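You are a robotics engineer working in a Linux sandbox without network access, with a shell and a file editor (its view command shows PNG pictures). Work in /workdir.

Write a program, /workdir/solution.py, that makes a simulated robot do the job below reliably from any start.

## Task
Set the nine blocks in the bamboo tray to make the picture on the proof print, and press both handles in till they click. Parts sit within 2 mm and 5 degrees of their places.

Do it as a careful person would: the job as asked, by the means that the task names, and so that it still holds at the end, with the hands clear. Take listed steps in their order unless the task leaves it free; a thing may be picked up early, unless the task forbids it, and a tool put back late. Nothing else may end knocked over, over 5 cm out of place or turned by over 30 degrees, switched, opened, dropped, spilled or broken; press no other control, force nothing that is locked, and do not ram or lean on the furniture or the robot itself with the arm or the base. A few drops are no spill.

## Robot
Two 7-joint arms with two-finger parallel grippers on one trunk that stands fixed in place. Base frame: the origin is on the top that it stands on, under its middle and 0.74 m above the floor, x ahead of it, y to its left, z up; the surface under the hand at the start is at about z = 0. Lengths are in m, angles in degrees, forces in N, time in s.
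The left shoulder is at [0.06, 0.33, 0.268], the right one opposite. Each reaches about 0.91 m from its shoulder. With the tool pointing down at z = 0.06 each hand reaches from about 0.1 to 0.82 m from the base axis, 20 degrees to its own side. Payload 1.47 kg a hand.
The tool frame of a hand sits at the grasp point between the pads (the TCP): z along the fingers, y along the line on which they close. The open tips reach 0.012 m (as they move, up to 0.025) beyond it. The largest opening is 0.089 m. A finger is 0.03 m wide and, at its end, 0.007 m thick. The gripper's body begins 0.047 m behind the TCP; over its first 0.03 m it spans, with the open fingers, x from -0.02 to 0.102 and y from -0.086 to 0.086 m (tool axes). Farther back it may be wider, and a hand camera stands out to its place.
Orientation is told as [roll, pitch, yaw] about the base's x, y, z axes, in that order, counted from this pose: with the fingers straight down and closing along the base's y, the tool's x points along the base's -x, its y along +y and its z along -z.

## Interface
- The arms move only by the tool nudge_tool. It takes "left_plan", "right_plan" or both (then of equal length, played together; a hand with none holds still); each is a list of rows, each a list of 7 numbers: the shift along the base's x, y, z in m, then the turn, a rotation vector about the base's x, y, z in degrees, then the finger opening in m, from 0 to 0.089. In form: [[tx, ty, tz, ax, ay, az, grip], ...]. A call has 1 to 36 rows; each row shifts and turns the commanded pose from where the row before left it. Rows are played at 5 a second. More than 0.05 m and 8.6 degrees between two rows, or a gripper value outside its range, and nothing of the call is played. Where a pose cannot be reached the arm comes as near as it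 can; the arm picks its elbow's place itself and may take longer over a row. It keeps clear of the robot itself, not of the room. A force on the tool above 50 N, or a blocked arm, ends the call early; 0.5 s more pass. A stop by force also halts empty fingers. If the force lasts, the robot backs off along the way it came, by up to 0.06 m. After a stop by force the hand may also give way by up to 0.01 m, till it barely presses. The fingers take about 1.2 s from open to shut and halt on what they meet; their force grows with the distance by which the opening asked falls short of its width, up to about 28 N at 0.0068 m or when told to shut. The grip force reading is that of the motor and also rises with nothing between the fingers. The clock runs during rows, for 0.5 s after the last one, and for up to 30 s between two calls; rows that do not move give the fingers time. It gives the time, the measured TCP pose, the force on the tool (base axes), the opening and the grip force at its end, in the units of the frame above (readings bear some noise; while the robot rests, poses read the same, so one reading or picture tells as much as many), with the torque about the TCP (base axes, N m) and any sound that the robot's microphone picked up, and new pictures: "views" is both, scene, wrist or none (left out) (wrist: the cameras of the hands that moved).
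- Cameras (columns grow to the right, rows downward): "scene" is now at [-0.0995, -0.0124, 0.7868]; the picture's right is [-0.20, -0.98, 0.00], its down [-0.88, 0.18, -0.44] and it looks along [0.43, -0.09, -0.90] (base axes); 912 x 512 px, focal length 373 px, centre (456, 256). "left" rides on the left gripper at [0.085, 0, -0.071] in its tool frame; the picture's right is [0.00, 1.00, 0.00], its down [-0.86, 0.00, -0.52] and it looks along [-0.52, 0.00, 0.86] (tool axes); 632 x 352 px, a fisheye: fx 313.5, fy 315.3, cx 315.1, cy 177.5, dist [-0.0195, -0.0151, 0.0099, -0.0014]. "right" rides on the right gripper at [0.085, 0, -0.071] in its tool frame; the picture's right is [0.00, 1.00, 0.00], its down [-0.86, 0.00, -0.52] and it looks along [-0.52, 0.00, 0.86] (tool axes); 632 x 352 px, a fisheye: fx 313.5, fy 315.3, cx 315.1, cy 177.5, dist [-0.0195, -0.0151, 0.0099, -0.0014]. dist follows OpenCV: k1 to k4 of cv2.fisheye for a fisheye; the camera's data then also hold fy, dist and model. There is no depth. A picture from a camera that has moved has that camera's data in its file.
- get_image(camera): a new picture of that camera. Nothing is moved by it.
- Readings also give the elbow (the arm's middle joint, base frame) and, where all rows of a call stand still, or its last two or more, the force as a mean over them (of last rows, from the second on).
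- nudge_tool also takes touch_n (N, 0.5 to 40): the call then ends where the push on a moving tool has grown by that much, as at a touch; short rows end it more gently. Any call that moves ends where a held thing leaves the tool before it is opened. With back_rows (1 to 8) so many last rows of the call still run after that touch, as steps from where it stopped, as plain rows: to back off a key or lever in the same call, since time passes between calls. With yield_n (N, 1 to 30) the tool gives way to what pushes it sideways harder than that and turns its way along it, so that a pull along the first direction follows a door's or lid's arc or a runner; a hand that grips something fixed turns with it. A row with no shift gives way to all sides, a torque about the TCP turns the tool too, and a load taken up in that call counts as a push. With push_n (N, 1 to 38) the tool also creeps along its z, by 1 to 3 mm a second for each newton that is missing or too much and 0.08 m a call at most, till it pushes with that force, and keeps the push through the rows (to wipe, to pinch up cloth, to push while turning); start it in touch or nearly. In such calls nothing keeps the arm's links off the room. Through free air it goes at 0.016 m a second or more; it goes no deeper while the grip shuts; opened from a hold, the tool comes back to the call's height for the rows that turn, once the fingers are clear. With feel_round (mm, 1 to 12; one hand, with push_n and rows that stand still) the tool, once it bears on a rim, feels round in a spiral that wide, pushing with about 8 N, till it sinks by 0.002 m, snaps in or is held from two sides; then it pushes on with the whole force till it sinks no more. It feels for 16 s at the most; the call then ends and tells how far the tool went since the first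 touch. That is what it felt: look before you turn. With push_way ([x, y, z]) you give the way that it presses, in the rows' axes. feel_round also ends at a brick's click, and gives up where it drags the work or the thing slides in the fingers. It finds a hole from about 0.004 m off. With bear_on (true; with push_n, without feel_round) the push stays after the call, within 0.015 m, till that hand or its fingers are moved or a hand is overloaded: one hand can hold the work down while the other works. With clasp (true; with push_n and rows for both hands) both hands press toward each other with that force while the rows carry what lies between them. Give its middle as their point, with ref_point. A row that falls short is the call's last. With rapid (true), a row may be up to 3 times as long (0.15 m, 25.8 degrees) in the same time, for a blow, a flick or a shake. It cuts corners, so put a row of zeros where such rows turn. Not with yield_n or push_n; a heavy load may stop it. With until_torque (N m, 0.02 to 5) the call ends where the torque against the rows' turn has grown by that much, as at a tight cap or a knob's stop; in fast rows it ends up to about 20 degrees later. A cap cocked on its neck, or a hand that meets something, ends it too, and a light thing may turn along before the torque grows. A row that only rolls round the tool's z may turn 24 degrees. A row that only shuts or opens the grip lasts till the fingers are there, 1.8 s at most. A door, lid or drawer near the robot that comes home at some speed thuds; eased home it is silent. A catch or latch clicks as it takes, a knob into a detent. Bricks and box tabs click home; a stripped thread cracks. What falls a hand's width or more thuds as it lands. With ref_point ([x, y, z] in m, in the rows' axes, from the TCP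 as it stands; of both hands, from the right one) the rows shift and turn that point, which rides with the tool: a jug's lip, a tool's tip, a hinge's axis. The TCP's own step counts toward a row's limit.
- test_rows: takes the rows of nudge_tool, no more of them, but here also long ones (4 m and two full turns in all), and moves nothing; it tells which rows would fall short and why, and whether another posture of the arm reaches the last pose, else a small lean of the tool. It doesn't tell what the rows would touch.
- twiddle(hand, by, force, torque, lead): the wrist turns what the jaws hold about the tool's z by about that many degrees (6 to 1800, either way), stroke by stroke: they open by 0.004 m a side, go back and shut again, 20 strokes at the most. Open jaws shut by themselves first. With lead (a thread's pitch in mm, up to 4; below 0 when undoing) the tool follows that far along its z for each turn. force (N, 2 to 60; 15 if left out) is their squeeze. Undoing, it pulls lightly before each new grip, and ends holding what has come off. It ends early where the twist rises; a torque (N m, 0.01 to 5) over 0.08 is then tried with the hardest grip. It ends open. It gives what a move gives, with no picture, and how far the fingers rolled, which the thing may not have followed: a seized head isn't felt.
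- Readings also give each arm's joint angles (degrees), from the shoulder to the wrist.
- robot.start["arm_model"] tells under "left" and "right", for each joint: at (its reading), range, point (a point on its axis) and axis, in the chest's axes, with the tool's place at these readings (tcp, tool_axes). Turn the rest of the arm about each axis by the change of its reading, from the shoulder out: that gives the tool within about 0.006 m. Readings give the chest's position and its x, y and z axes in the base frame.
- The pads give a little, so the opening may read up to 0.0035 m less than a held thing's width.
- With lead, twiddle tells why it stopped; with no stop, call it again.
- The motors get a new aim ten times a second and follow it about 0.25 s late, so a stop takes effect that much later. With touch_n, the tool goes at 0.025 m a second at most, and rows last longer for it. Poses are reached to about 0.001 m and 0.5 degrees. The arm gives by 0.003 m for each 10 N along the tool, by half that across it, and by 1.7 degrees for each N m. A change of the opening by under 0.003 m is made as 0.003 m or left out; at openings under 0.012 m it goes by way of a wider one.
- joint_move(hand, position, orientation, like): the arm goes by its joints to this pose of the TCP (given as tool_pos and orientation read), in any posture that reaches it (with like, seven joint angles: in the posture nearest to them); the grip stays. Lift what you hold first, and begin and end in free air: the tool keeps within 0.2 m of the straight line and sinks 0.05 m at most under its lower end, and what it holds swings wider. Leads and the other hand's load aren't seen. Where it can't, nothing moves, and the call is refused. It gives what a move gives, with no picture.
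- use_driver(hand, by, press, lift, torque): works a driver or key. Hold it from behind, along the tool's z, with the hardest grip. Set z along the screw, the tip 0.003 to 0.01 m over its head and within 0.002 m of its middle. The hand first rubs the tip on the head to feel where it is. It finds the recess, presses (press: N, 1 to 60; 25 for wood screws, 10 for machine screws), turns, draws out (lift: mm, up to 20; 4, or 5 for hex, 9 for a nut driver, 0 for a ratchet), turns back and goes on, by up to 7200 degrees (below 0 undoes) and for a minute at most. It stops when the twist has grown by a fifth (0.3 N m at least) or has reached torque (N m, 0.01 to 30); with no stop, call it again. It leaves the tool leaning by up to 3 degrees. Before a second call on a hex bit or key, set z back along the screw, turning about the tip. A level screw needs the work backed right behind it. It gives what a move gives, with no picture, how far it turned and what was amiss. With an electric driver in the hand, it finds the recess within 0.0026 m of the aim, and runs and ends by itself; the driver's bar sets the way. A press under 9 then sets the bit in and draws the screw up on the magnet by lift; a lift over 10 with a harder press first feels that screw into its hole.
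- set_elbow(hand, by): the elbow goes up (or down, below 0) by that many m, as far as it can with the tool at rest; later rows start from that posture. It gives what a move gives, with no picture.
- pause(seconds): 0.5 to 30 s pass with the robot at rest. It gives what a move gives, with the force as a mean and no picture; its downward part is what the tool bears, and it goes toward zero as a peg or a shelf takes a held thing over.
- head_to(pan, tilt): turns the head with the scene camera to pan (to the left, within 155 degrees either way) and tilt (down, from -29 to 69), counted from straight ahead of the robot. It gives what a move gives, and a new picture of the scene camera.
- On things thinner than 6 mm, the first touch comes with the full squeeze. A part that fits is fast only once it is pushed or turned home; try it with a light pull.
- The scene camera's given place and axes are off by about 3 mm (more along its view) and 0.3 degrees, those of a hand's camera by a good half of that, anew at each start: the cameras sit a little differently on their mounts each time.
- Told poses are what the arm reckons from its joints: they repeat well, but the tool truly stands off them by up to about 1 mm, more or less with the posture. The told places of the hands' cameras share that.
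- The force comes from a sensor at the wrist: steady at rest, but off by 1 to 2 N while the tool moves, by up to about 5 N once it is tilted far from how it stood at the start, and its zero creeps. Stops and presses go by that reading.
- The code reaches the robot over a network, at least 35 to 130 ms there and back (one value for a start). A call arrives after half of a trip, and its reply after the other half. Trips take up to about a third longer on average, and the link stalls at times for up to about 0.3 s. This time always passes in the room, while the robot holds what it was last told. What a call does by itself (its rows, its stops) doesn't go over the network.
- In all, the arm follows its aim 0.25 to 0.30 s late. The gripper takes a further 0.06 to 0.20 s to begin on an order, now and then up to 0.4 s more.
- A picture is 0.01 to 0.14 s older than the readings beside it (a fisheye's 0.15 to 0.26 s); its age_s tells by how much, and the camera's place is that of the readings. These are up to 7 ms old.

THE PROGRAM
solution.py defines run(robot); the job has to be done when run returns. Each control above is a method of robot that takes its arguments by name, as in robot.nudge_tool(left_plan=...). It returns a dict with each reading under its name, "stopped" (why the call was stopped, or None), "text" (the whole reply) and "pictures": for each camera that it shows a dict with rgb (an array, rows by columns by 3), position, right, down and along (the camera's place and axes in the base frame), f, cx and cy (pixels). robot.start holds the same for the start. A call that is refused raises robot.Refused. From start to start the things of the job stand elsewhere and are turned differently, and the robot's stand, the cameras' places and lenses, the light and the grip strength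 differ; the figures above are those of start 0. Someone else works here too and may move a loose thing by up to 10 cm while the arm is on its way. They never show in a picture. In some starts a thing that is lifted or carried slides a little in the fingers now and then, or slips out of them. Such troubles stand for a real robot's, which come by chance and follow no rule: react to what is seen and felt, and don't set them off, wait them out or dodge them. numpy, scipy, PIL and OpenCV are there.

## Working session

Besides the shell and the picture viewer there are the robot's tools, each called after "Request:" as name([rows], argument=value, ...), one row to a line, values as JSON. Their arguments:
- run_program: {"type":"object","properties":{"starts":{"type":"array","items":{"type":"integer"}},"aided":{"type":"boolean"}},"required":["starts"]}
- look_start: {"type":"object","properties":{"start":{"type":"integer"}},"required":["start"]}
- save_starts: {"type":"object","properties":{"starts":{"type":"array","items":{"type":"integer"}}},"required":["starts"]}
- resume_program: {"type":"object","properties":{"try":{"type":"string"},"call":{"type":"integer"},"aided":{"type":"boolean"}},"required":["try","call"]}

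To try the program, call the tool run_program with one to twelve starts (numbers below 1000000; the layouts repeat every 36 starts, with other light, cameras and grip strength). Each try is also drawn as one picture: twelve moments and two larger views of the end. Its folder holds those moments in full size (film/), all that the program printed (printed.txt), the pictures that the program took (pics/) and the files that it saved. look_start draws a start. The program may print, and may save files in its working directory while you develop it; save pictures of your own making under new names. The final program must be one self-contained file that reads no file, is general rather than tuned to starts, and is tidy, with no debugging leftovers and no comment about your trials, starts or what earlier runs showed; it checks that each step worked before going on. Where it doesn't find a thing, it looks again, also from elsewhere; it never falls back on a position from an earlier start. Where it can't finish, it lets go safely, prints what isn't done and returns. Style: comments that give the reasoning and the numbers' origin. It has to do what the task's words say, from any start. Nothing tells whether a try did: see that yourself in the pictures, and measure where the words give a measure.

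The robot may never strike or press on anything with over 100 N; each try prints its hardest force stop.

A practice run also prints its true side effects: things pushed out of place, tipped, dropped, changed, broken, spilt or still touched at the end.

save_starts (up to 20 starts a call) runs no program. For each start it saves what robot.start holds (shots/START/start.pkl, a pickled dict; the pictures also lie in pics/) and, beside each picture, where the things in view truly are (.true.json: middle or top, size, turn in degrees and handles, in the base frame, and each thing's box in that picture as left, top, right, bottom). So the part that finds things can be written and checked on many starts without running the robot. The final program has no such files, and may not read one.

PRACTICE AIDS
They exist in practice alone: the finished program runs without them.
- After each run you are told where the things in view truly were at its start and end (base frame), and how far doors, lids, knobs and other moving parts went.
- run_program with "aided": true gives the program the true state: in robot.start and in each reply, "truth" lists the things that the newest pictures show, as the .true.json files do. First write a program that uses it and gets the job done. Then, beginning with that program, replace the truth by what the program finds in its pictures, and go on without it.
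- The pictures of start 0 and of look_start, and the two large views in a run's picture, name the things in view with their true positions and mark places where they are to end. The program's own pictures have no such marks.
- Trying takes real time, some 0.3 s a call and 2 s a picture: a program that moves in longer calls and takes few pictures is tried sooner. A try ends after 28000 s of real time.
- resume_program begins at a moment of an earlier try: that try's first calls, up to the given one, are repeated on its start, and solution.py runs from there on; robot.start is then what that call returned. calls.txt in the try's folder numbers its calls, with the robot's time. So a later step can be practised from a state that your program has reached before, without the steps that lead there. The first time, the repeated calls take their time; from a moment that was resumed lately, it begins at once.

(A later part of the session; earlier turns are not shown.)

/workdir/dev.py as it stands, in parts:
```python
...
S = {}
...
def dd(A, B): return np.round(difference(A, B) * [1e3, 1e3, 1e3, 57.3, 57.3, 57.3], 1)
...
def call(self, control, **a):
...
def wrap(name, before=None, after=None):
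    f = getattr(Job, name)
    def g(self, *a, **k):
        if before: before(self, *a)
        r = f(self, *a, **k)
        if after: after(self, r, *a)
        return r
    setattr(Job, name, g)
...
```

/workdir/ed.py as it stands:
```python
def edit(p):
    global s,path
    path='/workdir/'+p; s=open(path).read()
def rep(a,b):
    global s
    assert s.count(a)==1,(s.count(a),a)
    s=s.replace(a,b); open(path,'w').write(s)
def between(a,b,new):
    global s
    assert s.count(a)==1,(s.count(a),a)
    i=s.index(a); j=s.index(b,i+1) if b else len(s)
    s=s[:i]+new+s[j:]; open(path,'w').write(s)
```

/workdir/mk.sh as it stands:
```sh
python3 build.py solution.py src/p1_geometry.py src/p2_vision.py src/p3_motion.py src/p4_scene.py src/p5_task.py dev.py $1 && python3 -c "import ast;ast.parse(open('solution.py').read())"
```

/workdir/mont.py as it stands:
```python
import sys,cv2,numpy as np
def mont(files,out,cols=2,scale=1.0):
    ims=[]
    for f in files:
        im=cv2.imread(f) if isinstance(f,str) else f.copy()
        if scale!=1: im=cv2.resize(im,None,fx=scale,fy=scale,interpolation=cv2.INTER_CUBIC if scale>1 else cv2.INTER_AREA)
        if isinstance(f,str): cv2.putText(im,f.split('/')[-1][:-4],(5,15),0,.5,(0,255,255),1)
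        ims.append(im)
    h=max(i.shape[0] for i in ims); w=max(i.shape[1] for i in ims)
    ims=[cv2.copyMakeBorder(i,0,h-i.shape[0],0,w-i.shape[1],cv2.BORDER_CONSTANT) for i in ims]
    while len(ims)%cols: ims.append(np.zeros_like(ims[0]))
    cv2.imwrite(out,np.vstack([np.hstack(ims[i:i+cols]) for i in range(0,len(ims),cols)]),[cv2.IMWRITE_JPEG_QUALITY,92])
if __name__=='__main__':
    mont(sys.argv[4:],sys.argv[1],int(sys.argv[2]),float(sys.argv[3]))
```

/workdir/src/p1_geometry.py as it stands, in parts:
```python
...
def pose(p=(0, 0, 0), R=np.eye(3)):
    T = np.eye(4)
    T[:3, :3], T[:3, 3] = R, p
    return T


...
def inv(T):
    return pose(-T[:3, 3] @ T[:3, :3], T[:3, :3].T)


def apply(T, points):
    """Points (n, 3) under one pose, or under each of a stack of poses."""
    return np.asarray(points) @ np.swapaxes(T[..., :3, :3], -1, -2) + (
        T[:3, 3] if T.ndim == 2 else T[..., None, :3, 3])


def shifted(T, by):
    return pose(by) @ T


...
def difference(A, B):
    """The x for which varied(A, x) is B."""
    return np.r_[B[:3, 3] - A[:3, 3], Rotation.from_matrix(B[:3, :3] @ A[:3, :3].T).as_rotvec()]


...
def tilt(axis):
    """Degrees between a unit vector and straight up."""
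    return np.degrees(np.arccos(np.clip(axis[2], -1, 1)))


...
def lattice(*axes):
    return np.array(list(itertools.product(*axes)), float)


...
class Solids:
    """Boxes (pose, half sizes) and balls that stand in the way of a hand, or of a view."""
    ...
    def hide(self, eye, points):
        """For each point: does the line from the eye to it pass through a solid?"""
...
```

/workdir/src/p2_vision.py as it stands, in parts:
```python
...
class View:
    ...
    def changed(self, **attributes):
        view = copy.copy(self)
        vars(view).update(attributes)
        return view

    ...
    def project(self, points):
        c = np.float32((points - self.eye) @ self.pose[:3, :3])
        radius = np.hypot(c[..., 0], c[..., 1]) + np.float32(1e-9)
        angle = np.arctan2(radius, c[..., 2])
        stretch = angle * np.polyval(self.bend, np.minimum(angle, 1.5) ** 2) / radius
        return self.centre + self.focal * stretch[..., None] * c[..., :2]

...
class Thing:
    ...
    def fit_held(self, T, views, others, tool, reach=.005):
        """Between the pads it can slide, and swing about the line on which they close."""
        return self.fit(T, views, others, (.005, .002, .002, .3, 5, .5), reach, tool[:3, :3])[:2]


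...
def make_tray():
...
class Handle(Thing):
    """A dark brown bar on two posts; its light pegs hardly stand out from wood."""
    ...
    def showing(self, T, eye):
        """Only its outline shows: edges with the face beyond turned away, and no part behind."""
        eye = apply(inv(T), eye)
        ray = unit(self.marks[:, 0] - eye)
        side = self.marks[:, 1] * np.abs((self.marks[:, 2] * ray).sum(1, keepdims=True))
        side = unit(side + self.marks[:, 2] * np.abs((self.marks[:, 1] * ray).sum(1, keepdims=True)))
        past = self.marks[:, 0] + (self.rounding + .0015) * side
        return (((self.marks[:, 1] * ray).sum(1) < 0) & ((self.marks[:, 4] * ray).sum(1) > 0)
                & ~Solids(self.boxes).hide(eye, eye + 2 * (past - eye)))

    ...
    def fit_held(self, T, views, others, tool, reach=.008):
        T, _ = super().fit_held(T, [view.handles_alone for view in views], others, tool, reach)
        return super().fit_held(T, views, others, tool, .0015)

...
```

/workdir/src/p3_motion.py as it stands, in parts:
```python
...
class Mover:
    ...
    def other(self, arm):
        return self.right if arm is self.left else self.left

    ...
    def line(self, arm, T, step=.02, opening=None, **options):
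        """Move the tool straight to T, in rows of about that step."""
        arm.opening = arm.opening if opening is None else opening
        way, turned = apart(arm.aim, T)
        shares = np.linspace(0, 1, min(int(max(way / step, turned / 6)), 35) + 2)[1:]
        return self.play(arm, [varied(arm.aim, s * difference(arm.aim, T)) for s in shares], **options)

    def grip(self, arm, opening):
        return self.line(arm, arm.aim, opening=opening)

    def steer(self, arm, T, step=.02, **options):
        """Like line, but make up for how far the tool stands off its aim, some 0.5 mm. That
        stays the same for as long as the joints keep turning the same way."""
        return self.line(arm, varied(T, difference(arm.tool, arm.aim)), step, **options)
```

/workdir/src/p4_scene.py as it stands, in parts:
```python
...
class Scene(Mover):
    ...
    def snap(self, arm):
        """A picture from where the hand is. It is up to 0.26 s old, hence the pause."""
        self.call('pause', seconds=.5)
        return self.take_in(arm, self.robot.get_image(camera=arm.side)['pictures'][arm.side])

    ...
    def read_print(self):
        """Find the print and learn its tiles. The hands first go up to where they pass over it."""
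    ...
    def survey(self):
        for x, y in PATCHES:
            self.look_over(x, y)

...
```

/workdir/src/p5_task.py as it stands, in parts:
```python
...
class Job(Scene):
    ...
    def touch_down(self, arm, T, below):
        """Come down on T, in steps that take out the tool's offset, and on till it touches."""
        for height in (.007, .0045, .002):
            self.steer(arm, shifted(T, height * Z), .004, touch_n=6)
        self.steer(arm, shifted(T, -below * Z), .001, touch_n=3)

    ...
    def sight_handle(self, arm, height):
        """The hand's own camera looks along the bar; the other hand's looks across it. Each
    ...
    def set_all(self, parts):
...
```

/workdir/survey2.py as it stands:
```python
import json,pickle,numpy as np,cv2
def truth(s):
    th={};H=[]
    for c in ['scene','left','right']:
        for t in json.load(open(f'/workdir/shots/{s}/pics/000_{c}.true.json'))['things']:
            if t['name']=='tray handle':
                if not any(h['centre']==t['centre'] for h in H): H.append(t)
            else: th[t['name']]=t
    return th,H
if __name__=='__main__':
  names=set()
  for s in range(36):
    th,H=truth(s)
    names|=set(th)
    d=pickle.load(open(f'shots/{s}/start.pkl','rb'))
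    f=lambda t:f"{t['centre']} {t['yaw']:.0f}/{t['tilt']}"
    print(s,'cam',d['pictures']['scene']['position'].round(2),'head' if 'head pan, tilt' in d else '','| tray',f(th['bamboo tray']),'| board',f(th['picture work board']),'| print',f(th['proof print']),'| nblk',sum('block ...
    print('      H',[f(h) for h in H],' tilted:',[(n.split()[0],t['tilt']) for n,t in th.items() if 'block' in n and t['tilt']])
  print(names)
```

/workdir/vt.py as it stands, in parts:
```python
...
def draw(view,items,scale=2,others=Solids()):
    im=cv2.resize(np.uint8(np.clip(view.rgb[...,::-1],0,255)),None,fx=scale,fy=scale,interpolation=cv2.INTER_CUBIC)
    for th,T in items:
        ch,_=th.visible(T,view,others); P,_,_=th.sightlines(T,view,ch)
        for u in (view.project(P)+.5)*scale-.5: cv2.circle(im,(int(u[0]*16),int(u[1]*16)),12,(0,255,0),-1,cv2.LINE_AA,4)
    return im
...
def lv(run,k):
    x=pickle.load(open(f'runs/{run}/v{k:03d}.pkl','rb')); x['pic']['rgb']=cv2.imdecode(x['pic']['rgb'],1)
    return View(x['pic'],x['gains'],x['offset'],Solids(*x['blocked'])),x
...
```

```bash
cd /workdir && export OMP_NUM_THREADS=1 && for s in 31 15; do sed -n '/PICK/,$p' runs/015_start$s/log.txt | cut -c1-170 | awk '!/peck/ || (++n<=10)'; done; cat > t_s.py <<'E'
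from vt import *
def crop(run,k,scale=3,w=210,h=120,dr=True):
    v,x=lv(run,k); n=[n for n,t in x['things'].items() if t[2] is not None][0]; T=x['things'][n][0]
    u=v.project(T[:3,3]); im=draw(v,[(Handle(1),T),(make_tray(),x['things']['tray'][0])][:2*dr],scale)
    x0=int(np.clip(u[0]-w/2,0,632-w)*scale); y0=int(np.clip(u[1]-h/2,0,352-h)*scale); return im[y0:y0+h*scale,x0:x0+w*scale]
mont([crop(r,k,dr=d) for r,k in(('015_start31',15),('015_start15',15),('015_start31',17)) for d in(0,1)],'tmp/a.jpg',2)
E
python3 t_s.py
```

```text
  76.0 == PICK handle 1
  85.7 view 11 call 41 right eye [ 0.366 -0.413  0.181] 0.2s
  88.2 view 12 call 44 right eye [ 0.362 -0.412  0.167] 0.2s
  88.2   close_on right handle 1 (0.2574 -0.4124 0.0327 y90.4 t0.1) err -2.6 -0.4 -2.3 yaw 0.4 tilt 0 cost 0 yaw 180 lean 0 at [-0.    -0.019  0.033] open 0.030
 101.7 view 13 call 53 right eye [ 0.158 -0.043  0.212] 0.2s
 109.5   touch z 0.0794 off [ 0.1 -0.2 -2.7  0.1 -0.2 -0.2] F [-0.6  0.1  0.6] True
 115.7 view 14 call 62 left eye [0.197 0.108 0.225] 0.1s
 117.0 view 15 call 64 left eye [0.197 0.108 0.225] 0.1s
 118.3 view 16 call 66 right eye [ 0.16 -0.04  0.15] 0.1s
 118.3   in hand change [ 3.1 -0.6  0.4  0.   0.3  0. ] err 0.1 -0.7 -3.3 yaw -0.0 tilt 0 tray (0.2656 -0.1495 0.0265 y-89.8 t0.2)
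 118.3   in hand change [ 0.1  0.5 -0.5  0.   0.2  0.2] err -0.0 -0.2 -2.8 yaw -0.2 tilt 0 tray (0.2656 -0.1495 0.0265 y-89.8 t0.2)
 118.3   OFF [ 3.28 -2.36  2.59  0.03 -0.34  0.42] height 0.0
 125.4 peck -1.5 -1.5 0 -> [-1.  -1.5 -2.3 -0.  -0.3  0.1] [ 0.  -0.2 -0.1]
 131.4 peck -1.5 -1.0 0 -> [-0.8 -0.8 -3.7  0.4  0.1  0.1] [0.5 0.2 0.9]
 137.5 peck -1.5 -0.5 0 -> [-1.1  0.2 -5.8 -0.2  0.   0.1] [ 1.2 -0.1  0.9]
 143.7 peck -1.5 0.0 0 -> [-1.4 -0.  -5.8 -0.3 -0.3  0.3] [-0.1  0.5 -0.1]
 149.8 peck -1.5 0.5 0 -> [-1.2  0.3 -4.5  0.1  0.1 -0.2] [ 0.  -0.2 -0.2]
 155.6 peck -1.5 1.0 0 -> [-1.   0.7 -3.4  0.1  0.1  0.3] [0.4 0.  0.3]
 161.2 peck -1.5 1.5 0 -> [-2.   1.8 -2.7  0.1  0.1 -0.2] [-0.2 -0.1  0.1]
 167.6 peck -1.0 -1.5 0 -> [-0.6 -0.7 -4.   0.1  0.1 -0.1] [0.  0.2 0.4]
 174.0 peck -1.0 -1.0 0 -> [-1.3 -1.3 -4.4  0.2  0.1 -0.1] [ 0.   0.5 -0.3]
 180.3 peck -1.0 -0.5 0 -> [-1.1 -0.6 -6.2 -0.   0.1  0.4] [-0.1 -0.3 -0.2]
 450.2 view 17 call 293 left eye [0.197 0.108 0.225] 0.1s
 451.6 view 18 call 295 right eye [ 0.163 -0.046  0.158] 0.2s
 451.6   in hand change [ 0.2 -1.1  0.4 -0.  -0.1 -0. ] err 0.3 -1.2 -3.9 yaw -0.2 tilt 0 tray (0.2657 -0.1500 0.0264 y-89.7 t0.2)
 451.6   in hand change [ 0.2  0.7 -0.7 -0.   0.2  0.2] err 0.1 -0.5 -3.2 yaw -0.4 tilt 0 tray (0.2657 -0.1500 0.0264 y-89.7 t0.2)
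  69.8 == PICK handle 1
  76.7 view 11 call 41 right eye [ 0.303 -0.432  0.178] 0.3s
  79.2 view 12 call 44 right eye [ 0.304 -0.43   0.165] 0.4s
  79.2   close_on right handle 1 (0.2893 -0.3233 0.0345 y8.7 t2.0) err 1.3 -0.3 -0.5 yaw -0.3 tilt 0 cost 0 yaw 180 lean 0 at [-0.    -0.019  0.033] open 0.030
  91.4 view 13 call 53 right eye [ 0.166 -0.129  0.211] 0.1s
  99.1   touch z 0.0764 off [ 0.4 -0.  -5.3 -0.  -0.4 -0.3] F [ 0.6 -0.1 -0.4] True
  99.1   TROUBLE no clear way for the left arm
 110.7 view 14 call 64 left eye [ 0.315 -0.095  0.222] 0.2s
 112.0 view 15 call 66 left eye [ 0.315 -0.095  0.222] 0.2s
 113.4 view 16 call 68 right eye [ 0.162 -0.129  0.147] 0.1s
 113.4   in hand change [-0.8  0.1  1.   0.   1.9  0. ] err 0.9 0.7 -2.5 yaw 0.3 tilt 2 tray (0.2779 -0.0262 0.0269 y-1.5 t0.1)
 113.4   in hand change [ 0.2 -0.6 -0.6 -0.   0.2 -0.2] err 1.5 0.5 -1.9 yaw 0.5 tilt 2 tray (0.2779 -0.0262 0.0269 y-1.5 t0.1)
 113.4   OFF [ 0.36 -0.77  5.57  2.01  0.32 -0.02] height 0.0
 119.8 peck -1.5 -1.5 0 -> [-1.7 -2.  -1.3  0.2  0.   0. ] [0.  0.1 0.3]
 125.0 peck -1.5 -1.0 0 -> [-1.2 -1.1 -1.8  0.2 -0.1  0. ] [0.1 0.2 0.4]
 130.6 peck -1.5 -0.5 0 -> [-1.1 -0.1 -2.1 -0.3 -0.2  0. ] [ 0.7 -0.2  0.1]
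 136.1 peck -1.5 0.0 0 -> [-0.7  0.3 -2.3  0.   0.   0. ] [ 0.9 -0.3  0.4]
 141.2 peck -1.5 0.5 0 -> [-1.5  0.7 -1.7  0.1  0.   0. ] [ 0.5 -0.4  0.4]
 146.2 peck -1.5 1.0 0 -> [-1.9  1.3 -1.3  0.   0.   0. ] [ 0.1 -0.1  0.6]
 151.3 peck -1.5 1.5 0 -> [-2.5  1.5 -1.4  0.1  0.   0. ] [0.1 0.  0.2]
 157.5 peck -1.0 -1.5 0 -> [-0.3 -1.5 -6.2  0.4  0.   0. ] [0.  0.6 0.7]
 162.9 peck -1.0 -1.0 0 -> [-0.9 -0.7 -2.7 -0.2 -0.3  0. ] [ 0.3 -0.5 -0.1]
 168.5 peck -1.0 -0.5 0 -> [-0.4 -0.7 -2.6  0.1  0.3  0. ] [ 0.1 -0.3  0.4]
 414.4 view 17 call 295 left eye [ 0.315 -0.095  0.222] 0.3s
 415.8 view 18 call 297 right eye [ 0.166 -0.132  0.156] 0.2s
 415.8   in hand change [-0.2  0.8 -0.1  0.  -0.5  0. ] err 0.6 0.3 -2.0 yaw -0.0 tilt 1 tray (0.2776 -0.0265 0.0270 y-1.3 t0.1)
 415.8   in hand change [ 0.2 -0.7 -0.6 -0.   0.3 -0.2] err 1.3 0.1 -1.4 yaw 0.2 tilt 1 tray (0.2776 -0.0265 0.0270 y-1.3 t0.1)
```

View /workdir/tmp/a.jpg

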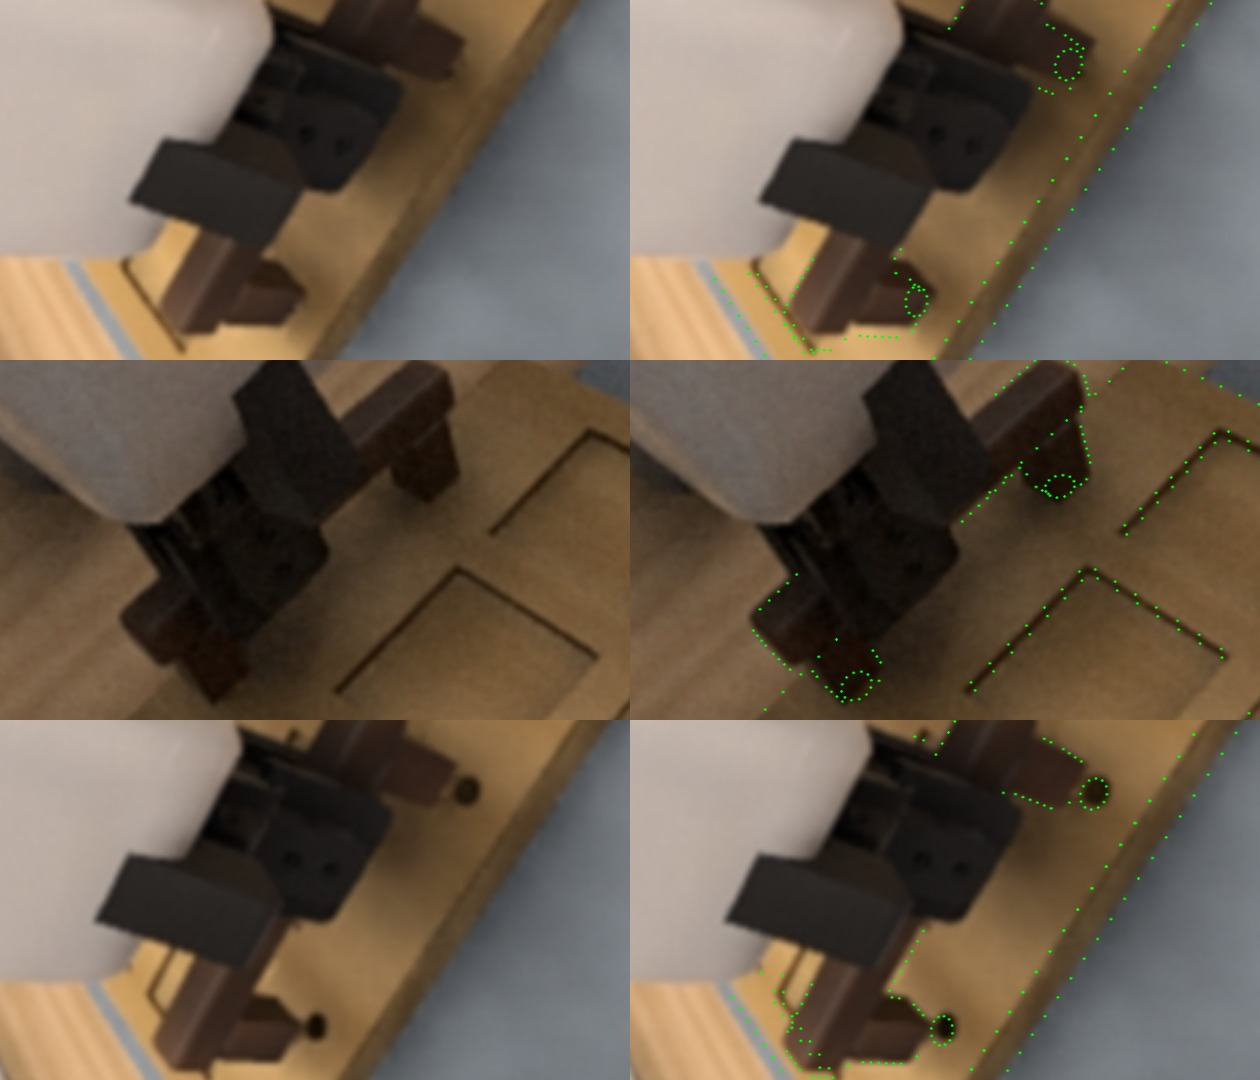

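```bash
cd /workdir && export OMP_NUM_THREADS=1 && cat > t_s2.py <<'E'
from vt import *
def crop(run,k,scale=6,w=105,h=120):
    v,x=lv(run,k); n=[n for n,t in x['things'].items() if t[2] is not None][0]; T=x['things'][n][0]
    tr={t['name']:t for t in x['truth']}; h_=min([t for t in x['truth'] if t['name']=='tray handle'],key=lambda t:np.linalg.norm(t['centre']-T[:3,3]))
    G=x['things']['tray'][0]; t=tr['bamboo tray']; print(run,k,h_['centre'],h_['yaw'],h_['tilt'],h_['foot_top_z'],T[:3,3],t['centre'],G[:3,3],v.eye)
    Tt=pose(np.array(h_['centre'])-np.array(t['centre'])-.008*Z+G[:3,3],T[:3,:3])
    u=v.project(T[:3,3]); im=cv2.resize(np.uint8(np.clip(255*(v.rgb[...,::-1]/v.rgb.mean()/2.2)**.7,0,255)),None,fx=scale,fy=scale,interpolation=cv2.INTER_CUBIC)
    for at,half in Handle(1).boxes[:3]:
        C=lattice(*[(-1,1)]*3)
        for a in C:
            for b in C:
                if np.abs(a-b).sum()==2:
                    p=(v.project(apply(Tt@at,np.array([a,b])*half))+.5)*scale-.5; cv2.line(im,tuple(map(int,p[0])),tuple(map(int,p[1])),(0,255,0),1)
    x0=int(np.clip(u[0]-w/2,0,632-w)*scale); y0=int(np.clip(u[1]-h/2,0,352-h)*scale); return im[y0:y0+h*scale,x0:x0+w*scale]
mont([crop(r,k) for r,k in(('015_start31',17),('015_start15',17))],'tmp/a.jpg',2)
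E
python3 t_s2.py
```

```text
015_start31 17 [0.265, -0.042, 0.058] 92.0 0 [0.036, 0.08] [ 0.265 -0.041  0.054] [0.265, -0.15, 0.019] [ 0.266 -0.15   0.026] [0.197 0.108 0.225]
015_start15 17 [0.168, -0.023, 0.057] 0.0 1 [0.035, 0.079] [ 0.169 -0.023  0.055] [0.276, -0.026, 0.019] [ 0.277 -0.027  0.027] [ 0.315 -0.095  0.222]
```

View /workdir/tmp/a.jpg

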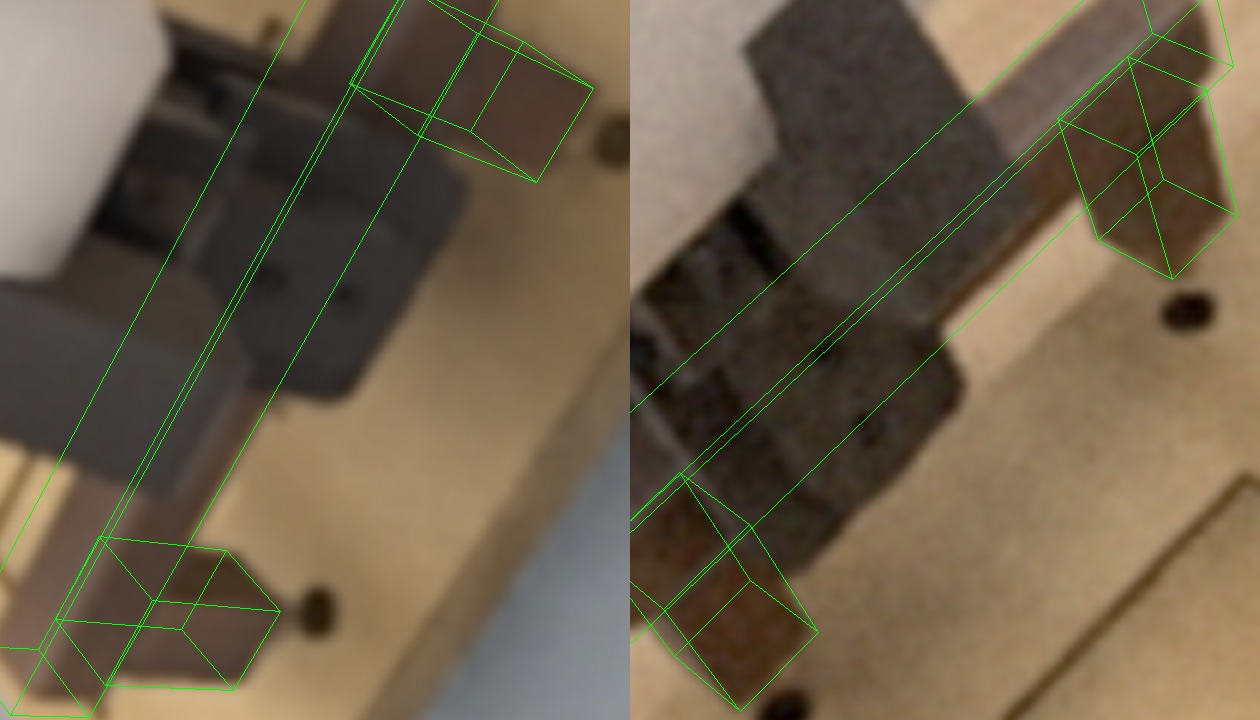

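```bash
cd /workdir && export OMP_NUM_THREADS=1 && python3 - <<'E'
from ed import *
edit('src/p2_vision.py')
rep("& ~Solids(self.boxes).hide(eye, eye + 2 * (past - eye)))","& ~Solids(self.boxes[:3]).hide(eye, eye + 2 * (past - eye)))")
E
cat > t_s3.py <<'E'
from vt import *
def go(run,k,scale=3,w=140,h=140):
    v,x=lv(run,k); o,y=lv(run,k+1); n=[n for n,t in x['things'].items() if t[2] is not None][0]; T=y['things'][n][0]
    G=y['things']['tray'][0]; v=v.changed(pose=G@inv(x['things']['tray'][0])@v.pose)
    h_=min([t for t in x['truth'] if t['name']=='tray handle'],key=lambda t:np.linalg.norm(t['centre']-T[:3,3])); t=[t for t in x['truth'] if t['name']=='bamboo tray'][0]
    c=np.array(h_['centre'])-np.array(t['centre'])-.008*Z+G[:3,3]
    H=Handle(1); ims=[]
    for vs in([v],[v,o]):
        T,q=H.fit_held(T,vs,Solids(),y['tool']); print(run,k,len(vs),'q %.2f'%q,((T[:3,3]-c)*1e3).round(1),'tilt %.1f'%tilt(T[:3,2]))
    for a in(v,v.handles_alone,o):
        u=a.project(T[:3,3]); im=draw(a,[(H,T)],scale)
        x0=int(np.clip(u[0]-w/2,0,632-w)*scale); y0=int(np.clip(u[1]-h/2,0,352-h)*scale); ims.append(im[y0:y0+h*scale,x0:x0+w*scale])
    return ims
mont(sum([go(r,k) for r,k in(('015_start31',15),('015_start31',17),('015_start15',15))],[]),'tmp/a.jpg',3)
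go('015_start15',17)
E
python3 t_s3.py
```

```text
015_start31 15 1 q 0.81 [-0.5 -1.3 -2.8] tilt 0.3
015_start31 15 2 q 0.65 [-0.6 -0.8 -2.2] tilt 0.5
015_start31 17 1 q 0.85 [-0.3 -1.2 -3.7] tilt 0.3
015_start31 17 2 q 0.63 [-0.7  0.5 -1.5] tilt 1.1
015_start15 15 1 q 0.82 [ 0.1  0.8 -1.9] tilt 2.3
015_start15 15 2 q 0.69 [ 0.7  0.6 -1.7] tilt 1.9
015_start15 17 1 q 0.84 [-1.2  0.9 -2.2] tilt 0.4
015_start15 17 2 q 0.69 [-0.3  0.6 -1.4] tilt 0.3
```

View /workdir/tmp/a.jpg

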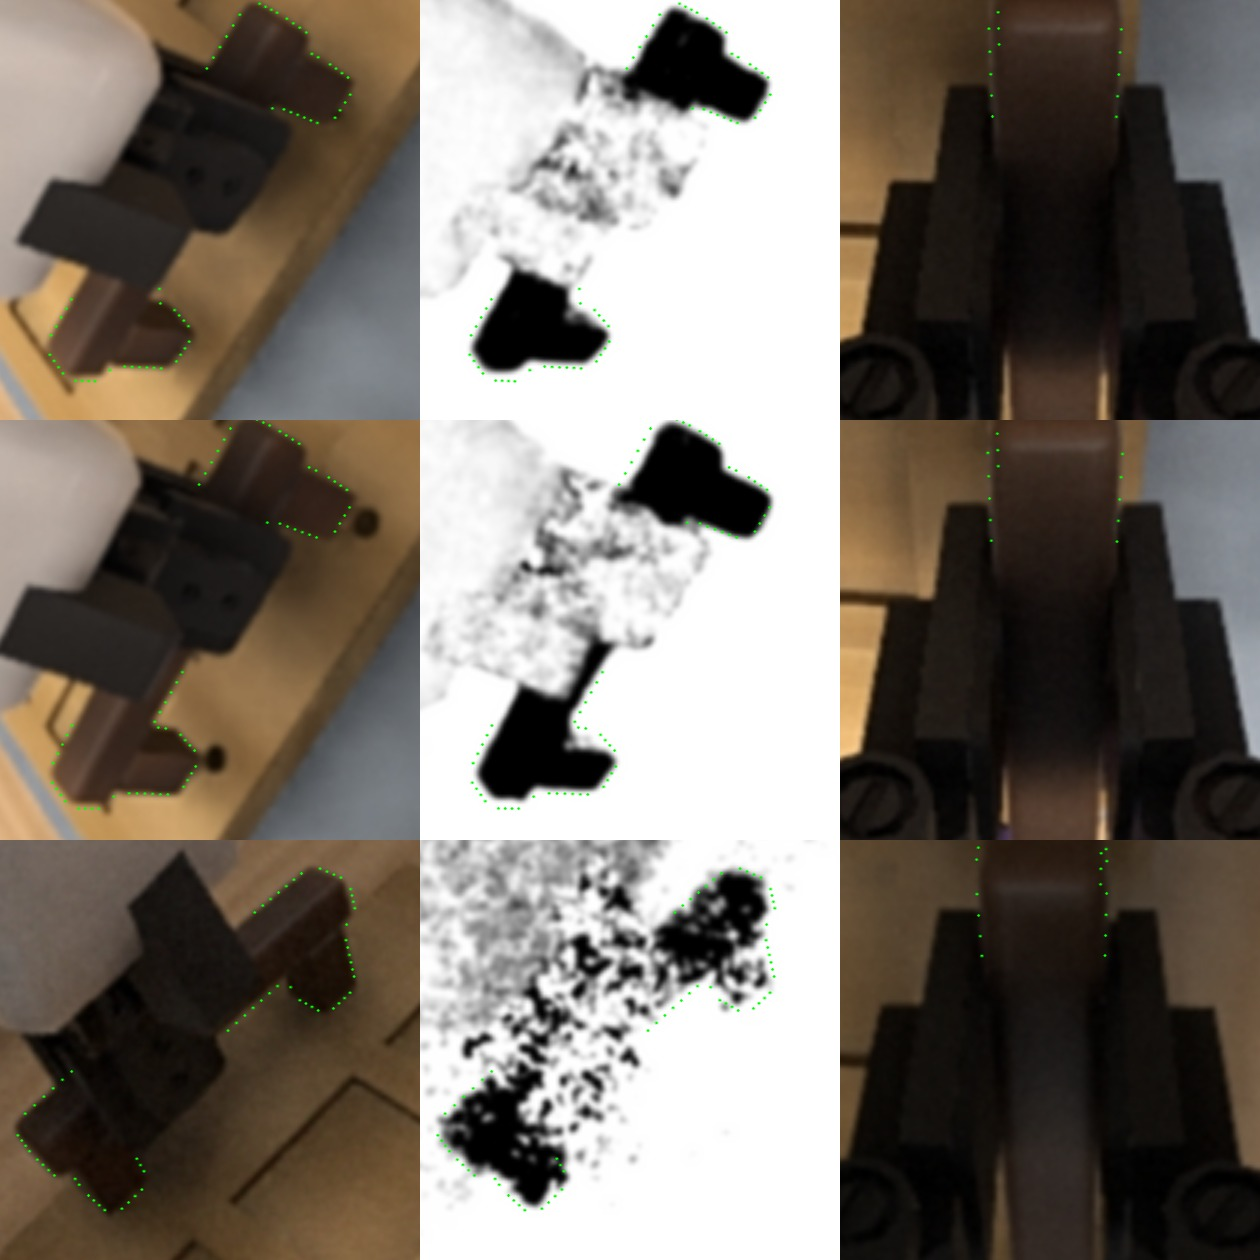

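```bash
cd /workdir && cat > exp9.py <<'E'
def raster(s,a,T0):
    rim=S['rim']; h=a.load; ih=h.in_hand
    def tz():
        s.snap(s.other(a)) if 0 else None
        r=s.robot.get_image(camera=s.other(a).side)
        t=min([t for t in r['truth'] if t['name']=='tray handle'],key=lambda t:np.linalg.norm(t['centre']-a.tool[:3,3])); return t['centre'],t['tilt']
    def loosen():
        a.load=None; s.grip(a,.019); s.call('pause',seconds=.5); return tz()
    def regrip(C):
        s.steer(a,C,.002); s.grip(a,.002); a.load=h
    s.touch_down(a,T0,.011); print('first',dd(T0,a.tool),'below rim %.1f'%(1e3*(rim-a.tool[2,3])),loosen())
    C=pose((*a.tool[:2,3],rim-.007),T0[:3,:3]); regrip(C); s.sight_handle(a,0)
    seat=min(h.seats,key=lambda q:np.linalg.norm(difference(s.tray.pose@q,h.pose)*[1,1,1,.01,.01,.01])); print('vision bias',dd(s.tray.pose@seat,h.pose))
    C=a.tool.copy(); ax=C[:3,0]; ay=C[:3,1]
    for method in ('push','loose'):
      for u,v in ((0,0),(.8,0),(0,.8),(1.5,0),(0,-1.5),(-2.2,0),(0,2.2)):
        s.line(a,shifted(a.aim,.011*Z),.002)
        T=shifted(C,1e-3*(u*ax+v*ay)+.007*Z)
        for z in (.003,.0015): s.steer(a,shifted(T,z*Z),.004)
        s.steer(a,shifted(T,-.010*Z),.001,touch_n=3); d1=dd(T,a.tool)[2]
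        if method=='push':
            s.line(a,shifted(T,-.012*Z),.001,touch_n=9); print(method,u,v,d1,dd(T,a.tool),tz())
            s.line(a,shifted(a.aim,(C[2,3]+.010-a.tool[2,3])*Z),.002); s.steer(a,shifted(C,.009*Z)); s.steer(a,shifted(C,-.002*Z),.001,touch_n=3); r=loosen(); regrip(C)
        else:
            r=loosen(); print(method,u,v,d1,r)
            if r[0][2]>.045:
                s.grip(a,.002); a.load=h; s.line(a,shifted(a.aim,.003*Z),.002); s.steer(a,shifted(C,.009*Z)); s.steer(a,shifted(C,-.002*Z),.001,touch_n=3); r=loosen()
            regrip(C)
        if r[0][2]>.045: print('lost',r); raise SystemExit
    raise SystemExit
Job.raster=raster
wrap('sight_handle',before=lambda s,a,h:S.setdefault('rim',a.tool[2,3]))
def run(robot):
    s=Job(robot)
    s.read_print(); s.survey()
    try: s.set_all([min(s.handles,key=lambda h:tilt(h.pose[:3,2]))])
    except SystemExit: pass
E
sh mk.sh exp9.py
```

```text
(no output)
```

Request:
run_program(starts=[31], aided=true)

```text
start 31: the program ran to its end; ended at 325 s after 255 calls; force stops 0; side effects: pic handle0 is still touched; picture: runs/016_start31/film.png
truly, at the start (base frame, m): bamboo tray middle [0.265, -0.15, 0.019], turned -90.0 degrees; blue picture block middle [0.383, -0.35, 0.017], turned -5.0 degrees; white picture block middle [0.279, 0.165, 0.017], turned -95.0 degrees; yellow picture block middle [0.334, 0.24, 0.006], turned -113.0 degrees; green picture block middle [-0.001, -0.206, 0.006], turned -76.0 degrees; red picture block middle [0.163, 0.127, 0.017], turned 71.0 degrees; orange picture block middle [0.159, 0.046, 0.017], turned 167.0 degrees; teal picture block middle [0.224, -0.519, 0.012], turned 91.0 degrees; purple picture block middle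 [0.413, -0.056, 0.011], turned 73.0 degrees; pink picture block middle [0.446, 0.118, 0.006], turned -164.0 degrees; tray handle middle [0.26, -0.412, 0.035], turned -90.0 degrees; tray handle middle [0.292, -0.548, 0.013], turned -90.0 degrees; proof print middle [0.557, -0.094, 0.133], turned -87.0 degrees; picture work board middle [0.26, -0.15, 0.011], turned -90.0 degrees
truly, at the end (base frame, m): bamboo tray middle [0.264, -0.15, 0.019], turned -90.0 degrees; blue picture block middle [0.383, -0.35, 0.017], turned -5.0 degrees; white picture block middle [0.279, 0.165, 0.017], turned -95.0 degrees; yellow picture block middle [0.334, 0.24, 0.006], turned -113.0 degrees; green picture block middle [-0.001, -0.206, 0.006], turned -76.0 degrees; red picture block middle [0.163, 0.127, 0.017], turned 71.0 degrees; orange picture block middle [0.159, 0.046, 0.017], turned 167.0 degrees; teal picture block middle [0.224, -0.52, 0.012], turned 90.0 degrees; purple picture block middle [0.415, -0.056, 0.006], turned 74.0 degrees; pink picture block middle [0.446, 0.118, 0.006], turned -164.0 degrees; tray handle middle [0.263, -0.042, 0.042], turned 90.0 degrees; tray handle middle [0.292, -0.548, 0.013], turned -90.0 degrees; picture work board middle [0.26, -0.15, 0.011], turned -90.0 degrees; proof print middle [0.557, -0.094, 0.133], turned -87.0 degrees
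first [ 0.3  0.  -4.3 -0.1 -0.4  0.3] below rim 2.0 ([0.265, -0.042, 0.042], 0)
vision bias [-0.1 -0.  -1.6 -0.2  0.4 -0.4]
push 0 0 -7.0 [ 0.2  0.4 -7.  -0.   0.1 -0. ] ([0.265, -0.041, 0.042], 0)
push 0.8 0 -1.8 [ 0.5  0.1 -7.2  0.2  0.2 -0. ] ([0.264, -0.041, 0.042], 0)
push 0 0.8 -0.6 [ 0.6  0.5 -0.6  0.2  0.1 -0. ] ([0.265, -0.04, 0.049], 0)
push 1.5 0 -0.4 [-0.7  0.3 -0.4 -0.1  0.2  0. ] ([0.262, -0.042, 0.049], 0)
push 0 -1.5 -0.4 [ 0.1  0.5 -0.8 -0.3 -0.2  0.2] ([0.265, -0.043, 0.049], 1)
push -2.2 0 -0.6 [ 0.  -0.5 -0.9  0.1  0.1 -0.2] ([0.267, -0.042, 0.049], 0)
push 0 2.2 0.4 [ 0.2  0.3 -0.1 -0.1 -0.1  0. ] ([0.264, -0.039, 0.049], 0)
loose 0 0 -1.9 ([0.264, -0.042, 0.042], 0)
loose 0.8 0 -1.2 ([0.264, -0.042, 0.042], 0)
loose 0 0.8 -6.2 ([0.264, -0.042, 0.042], 0)
loose 1.5 0 -0.6 ([0.262, -0.041, 0.049], 0)
loose 0 -1.5 -0.2 ([0.264, -0.042, 0.042], 0)
loose -2.2 0 -0.7 ([0.263, -0.042, 0.042], 0)
loose 0 2.2 0.1 ([0.263, -0.04, 0.049], 3)
```

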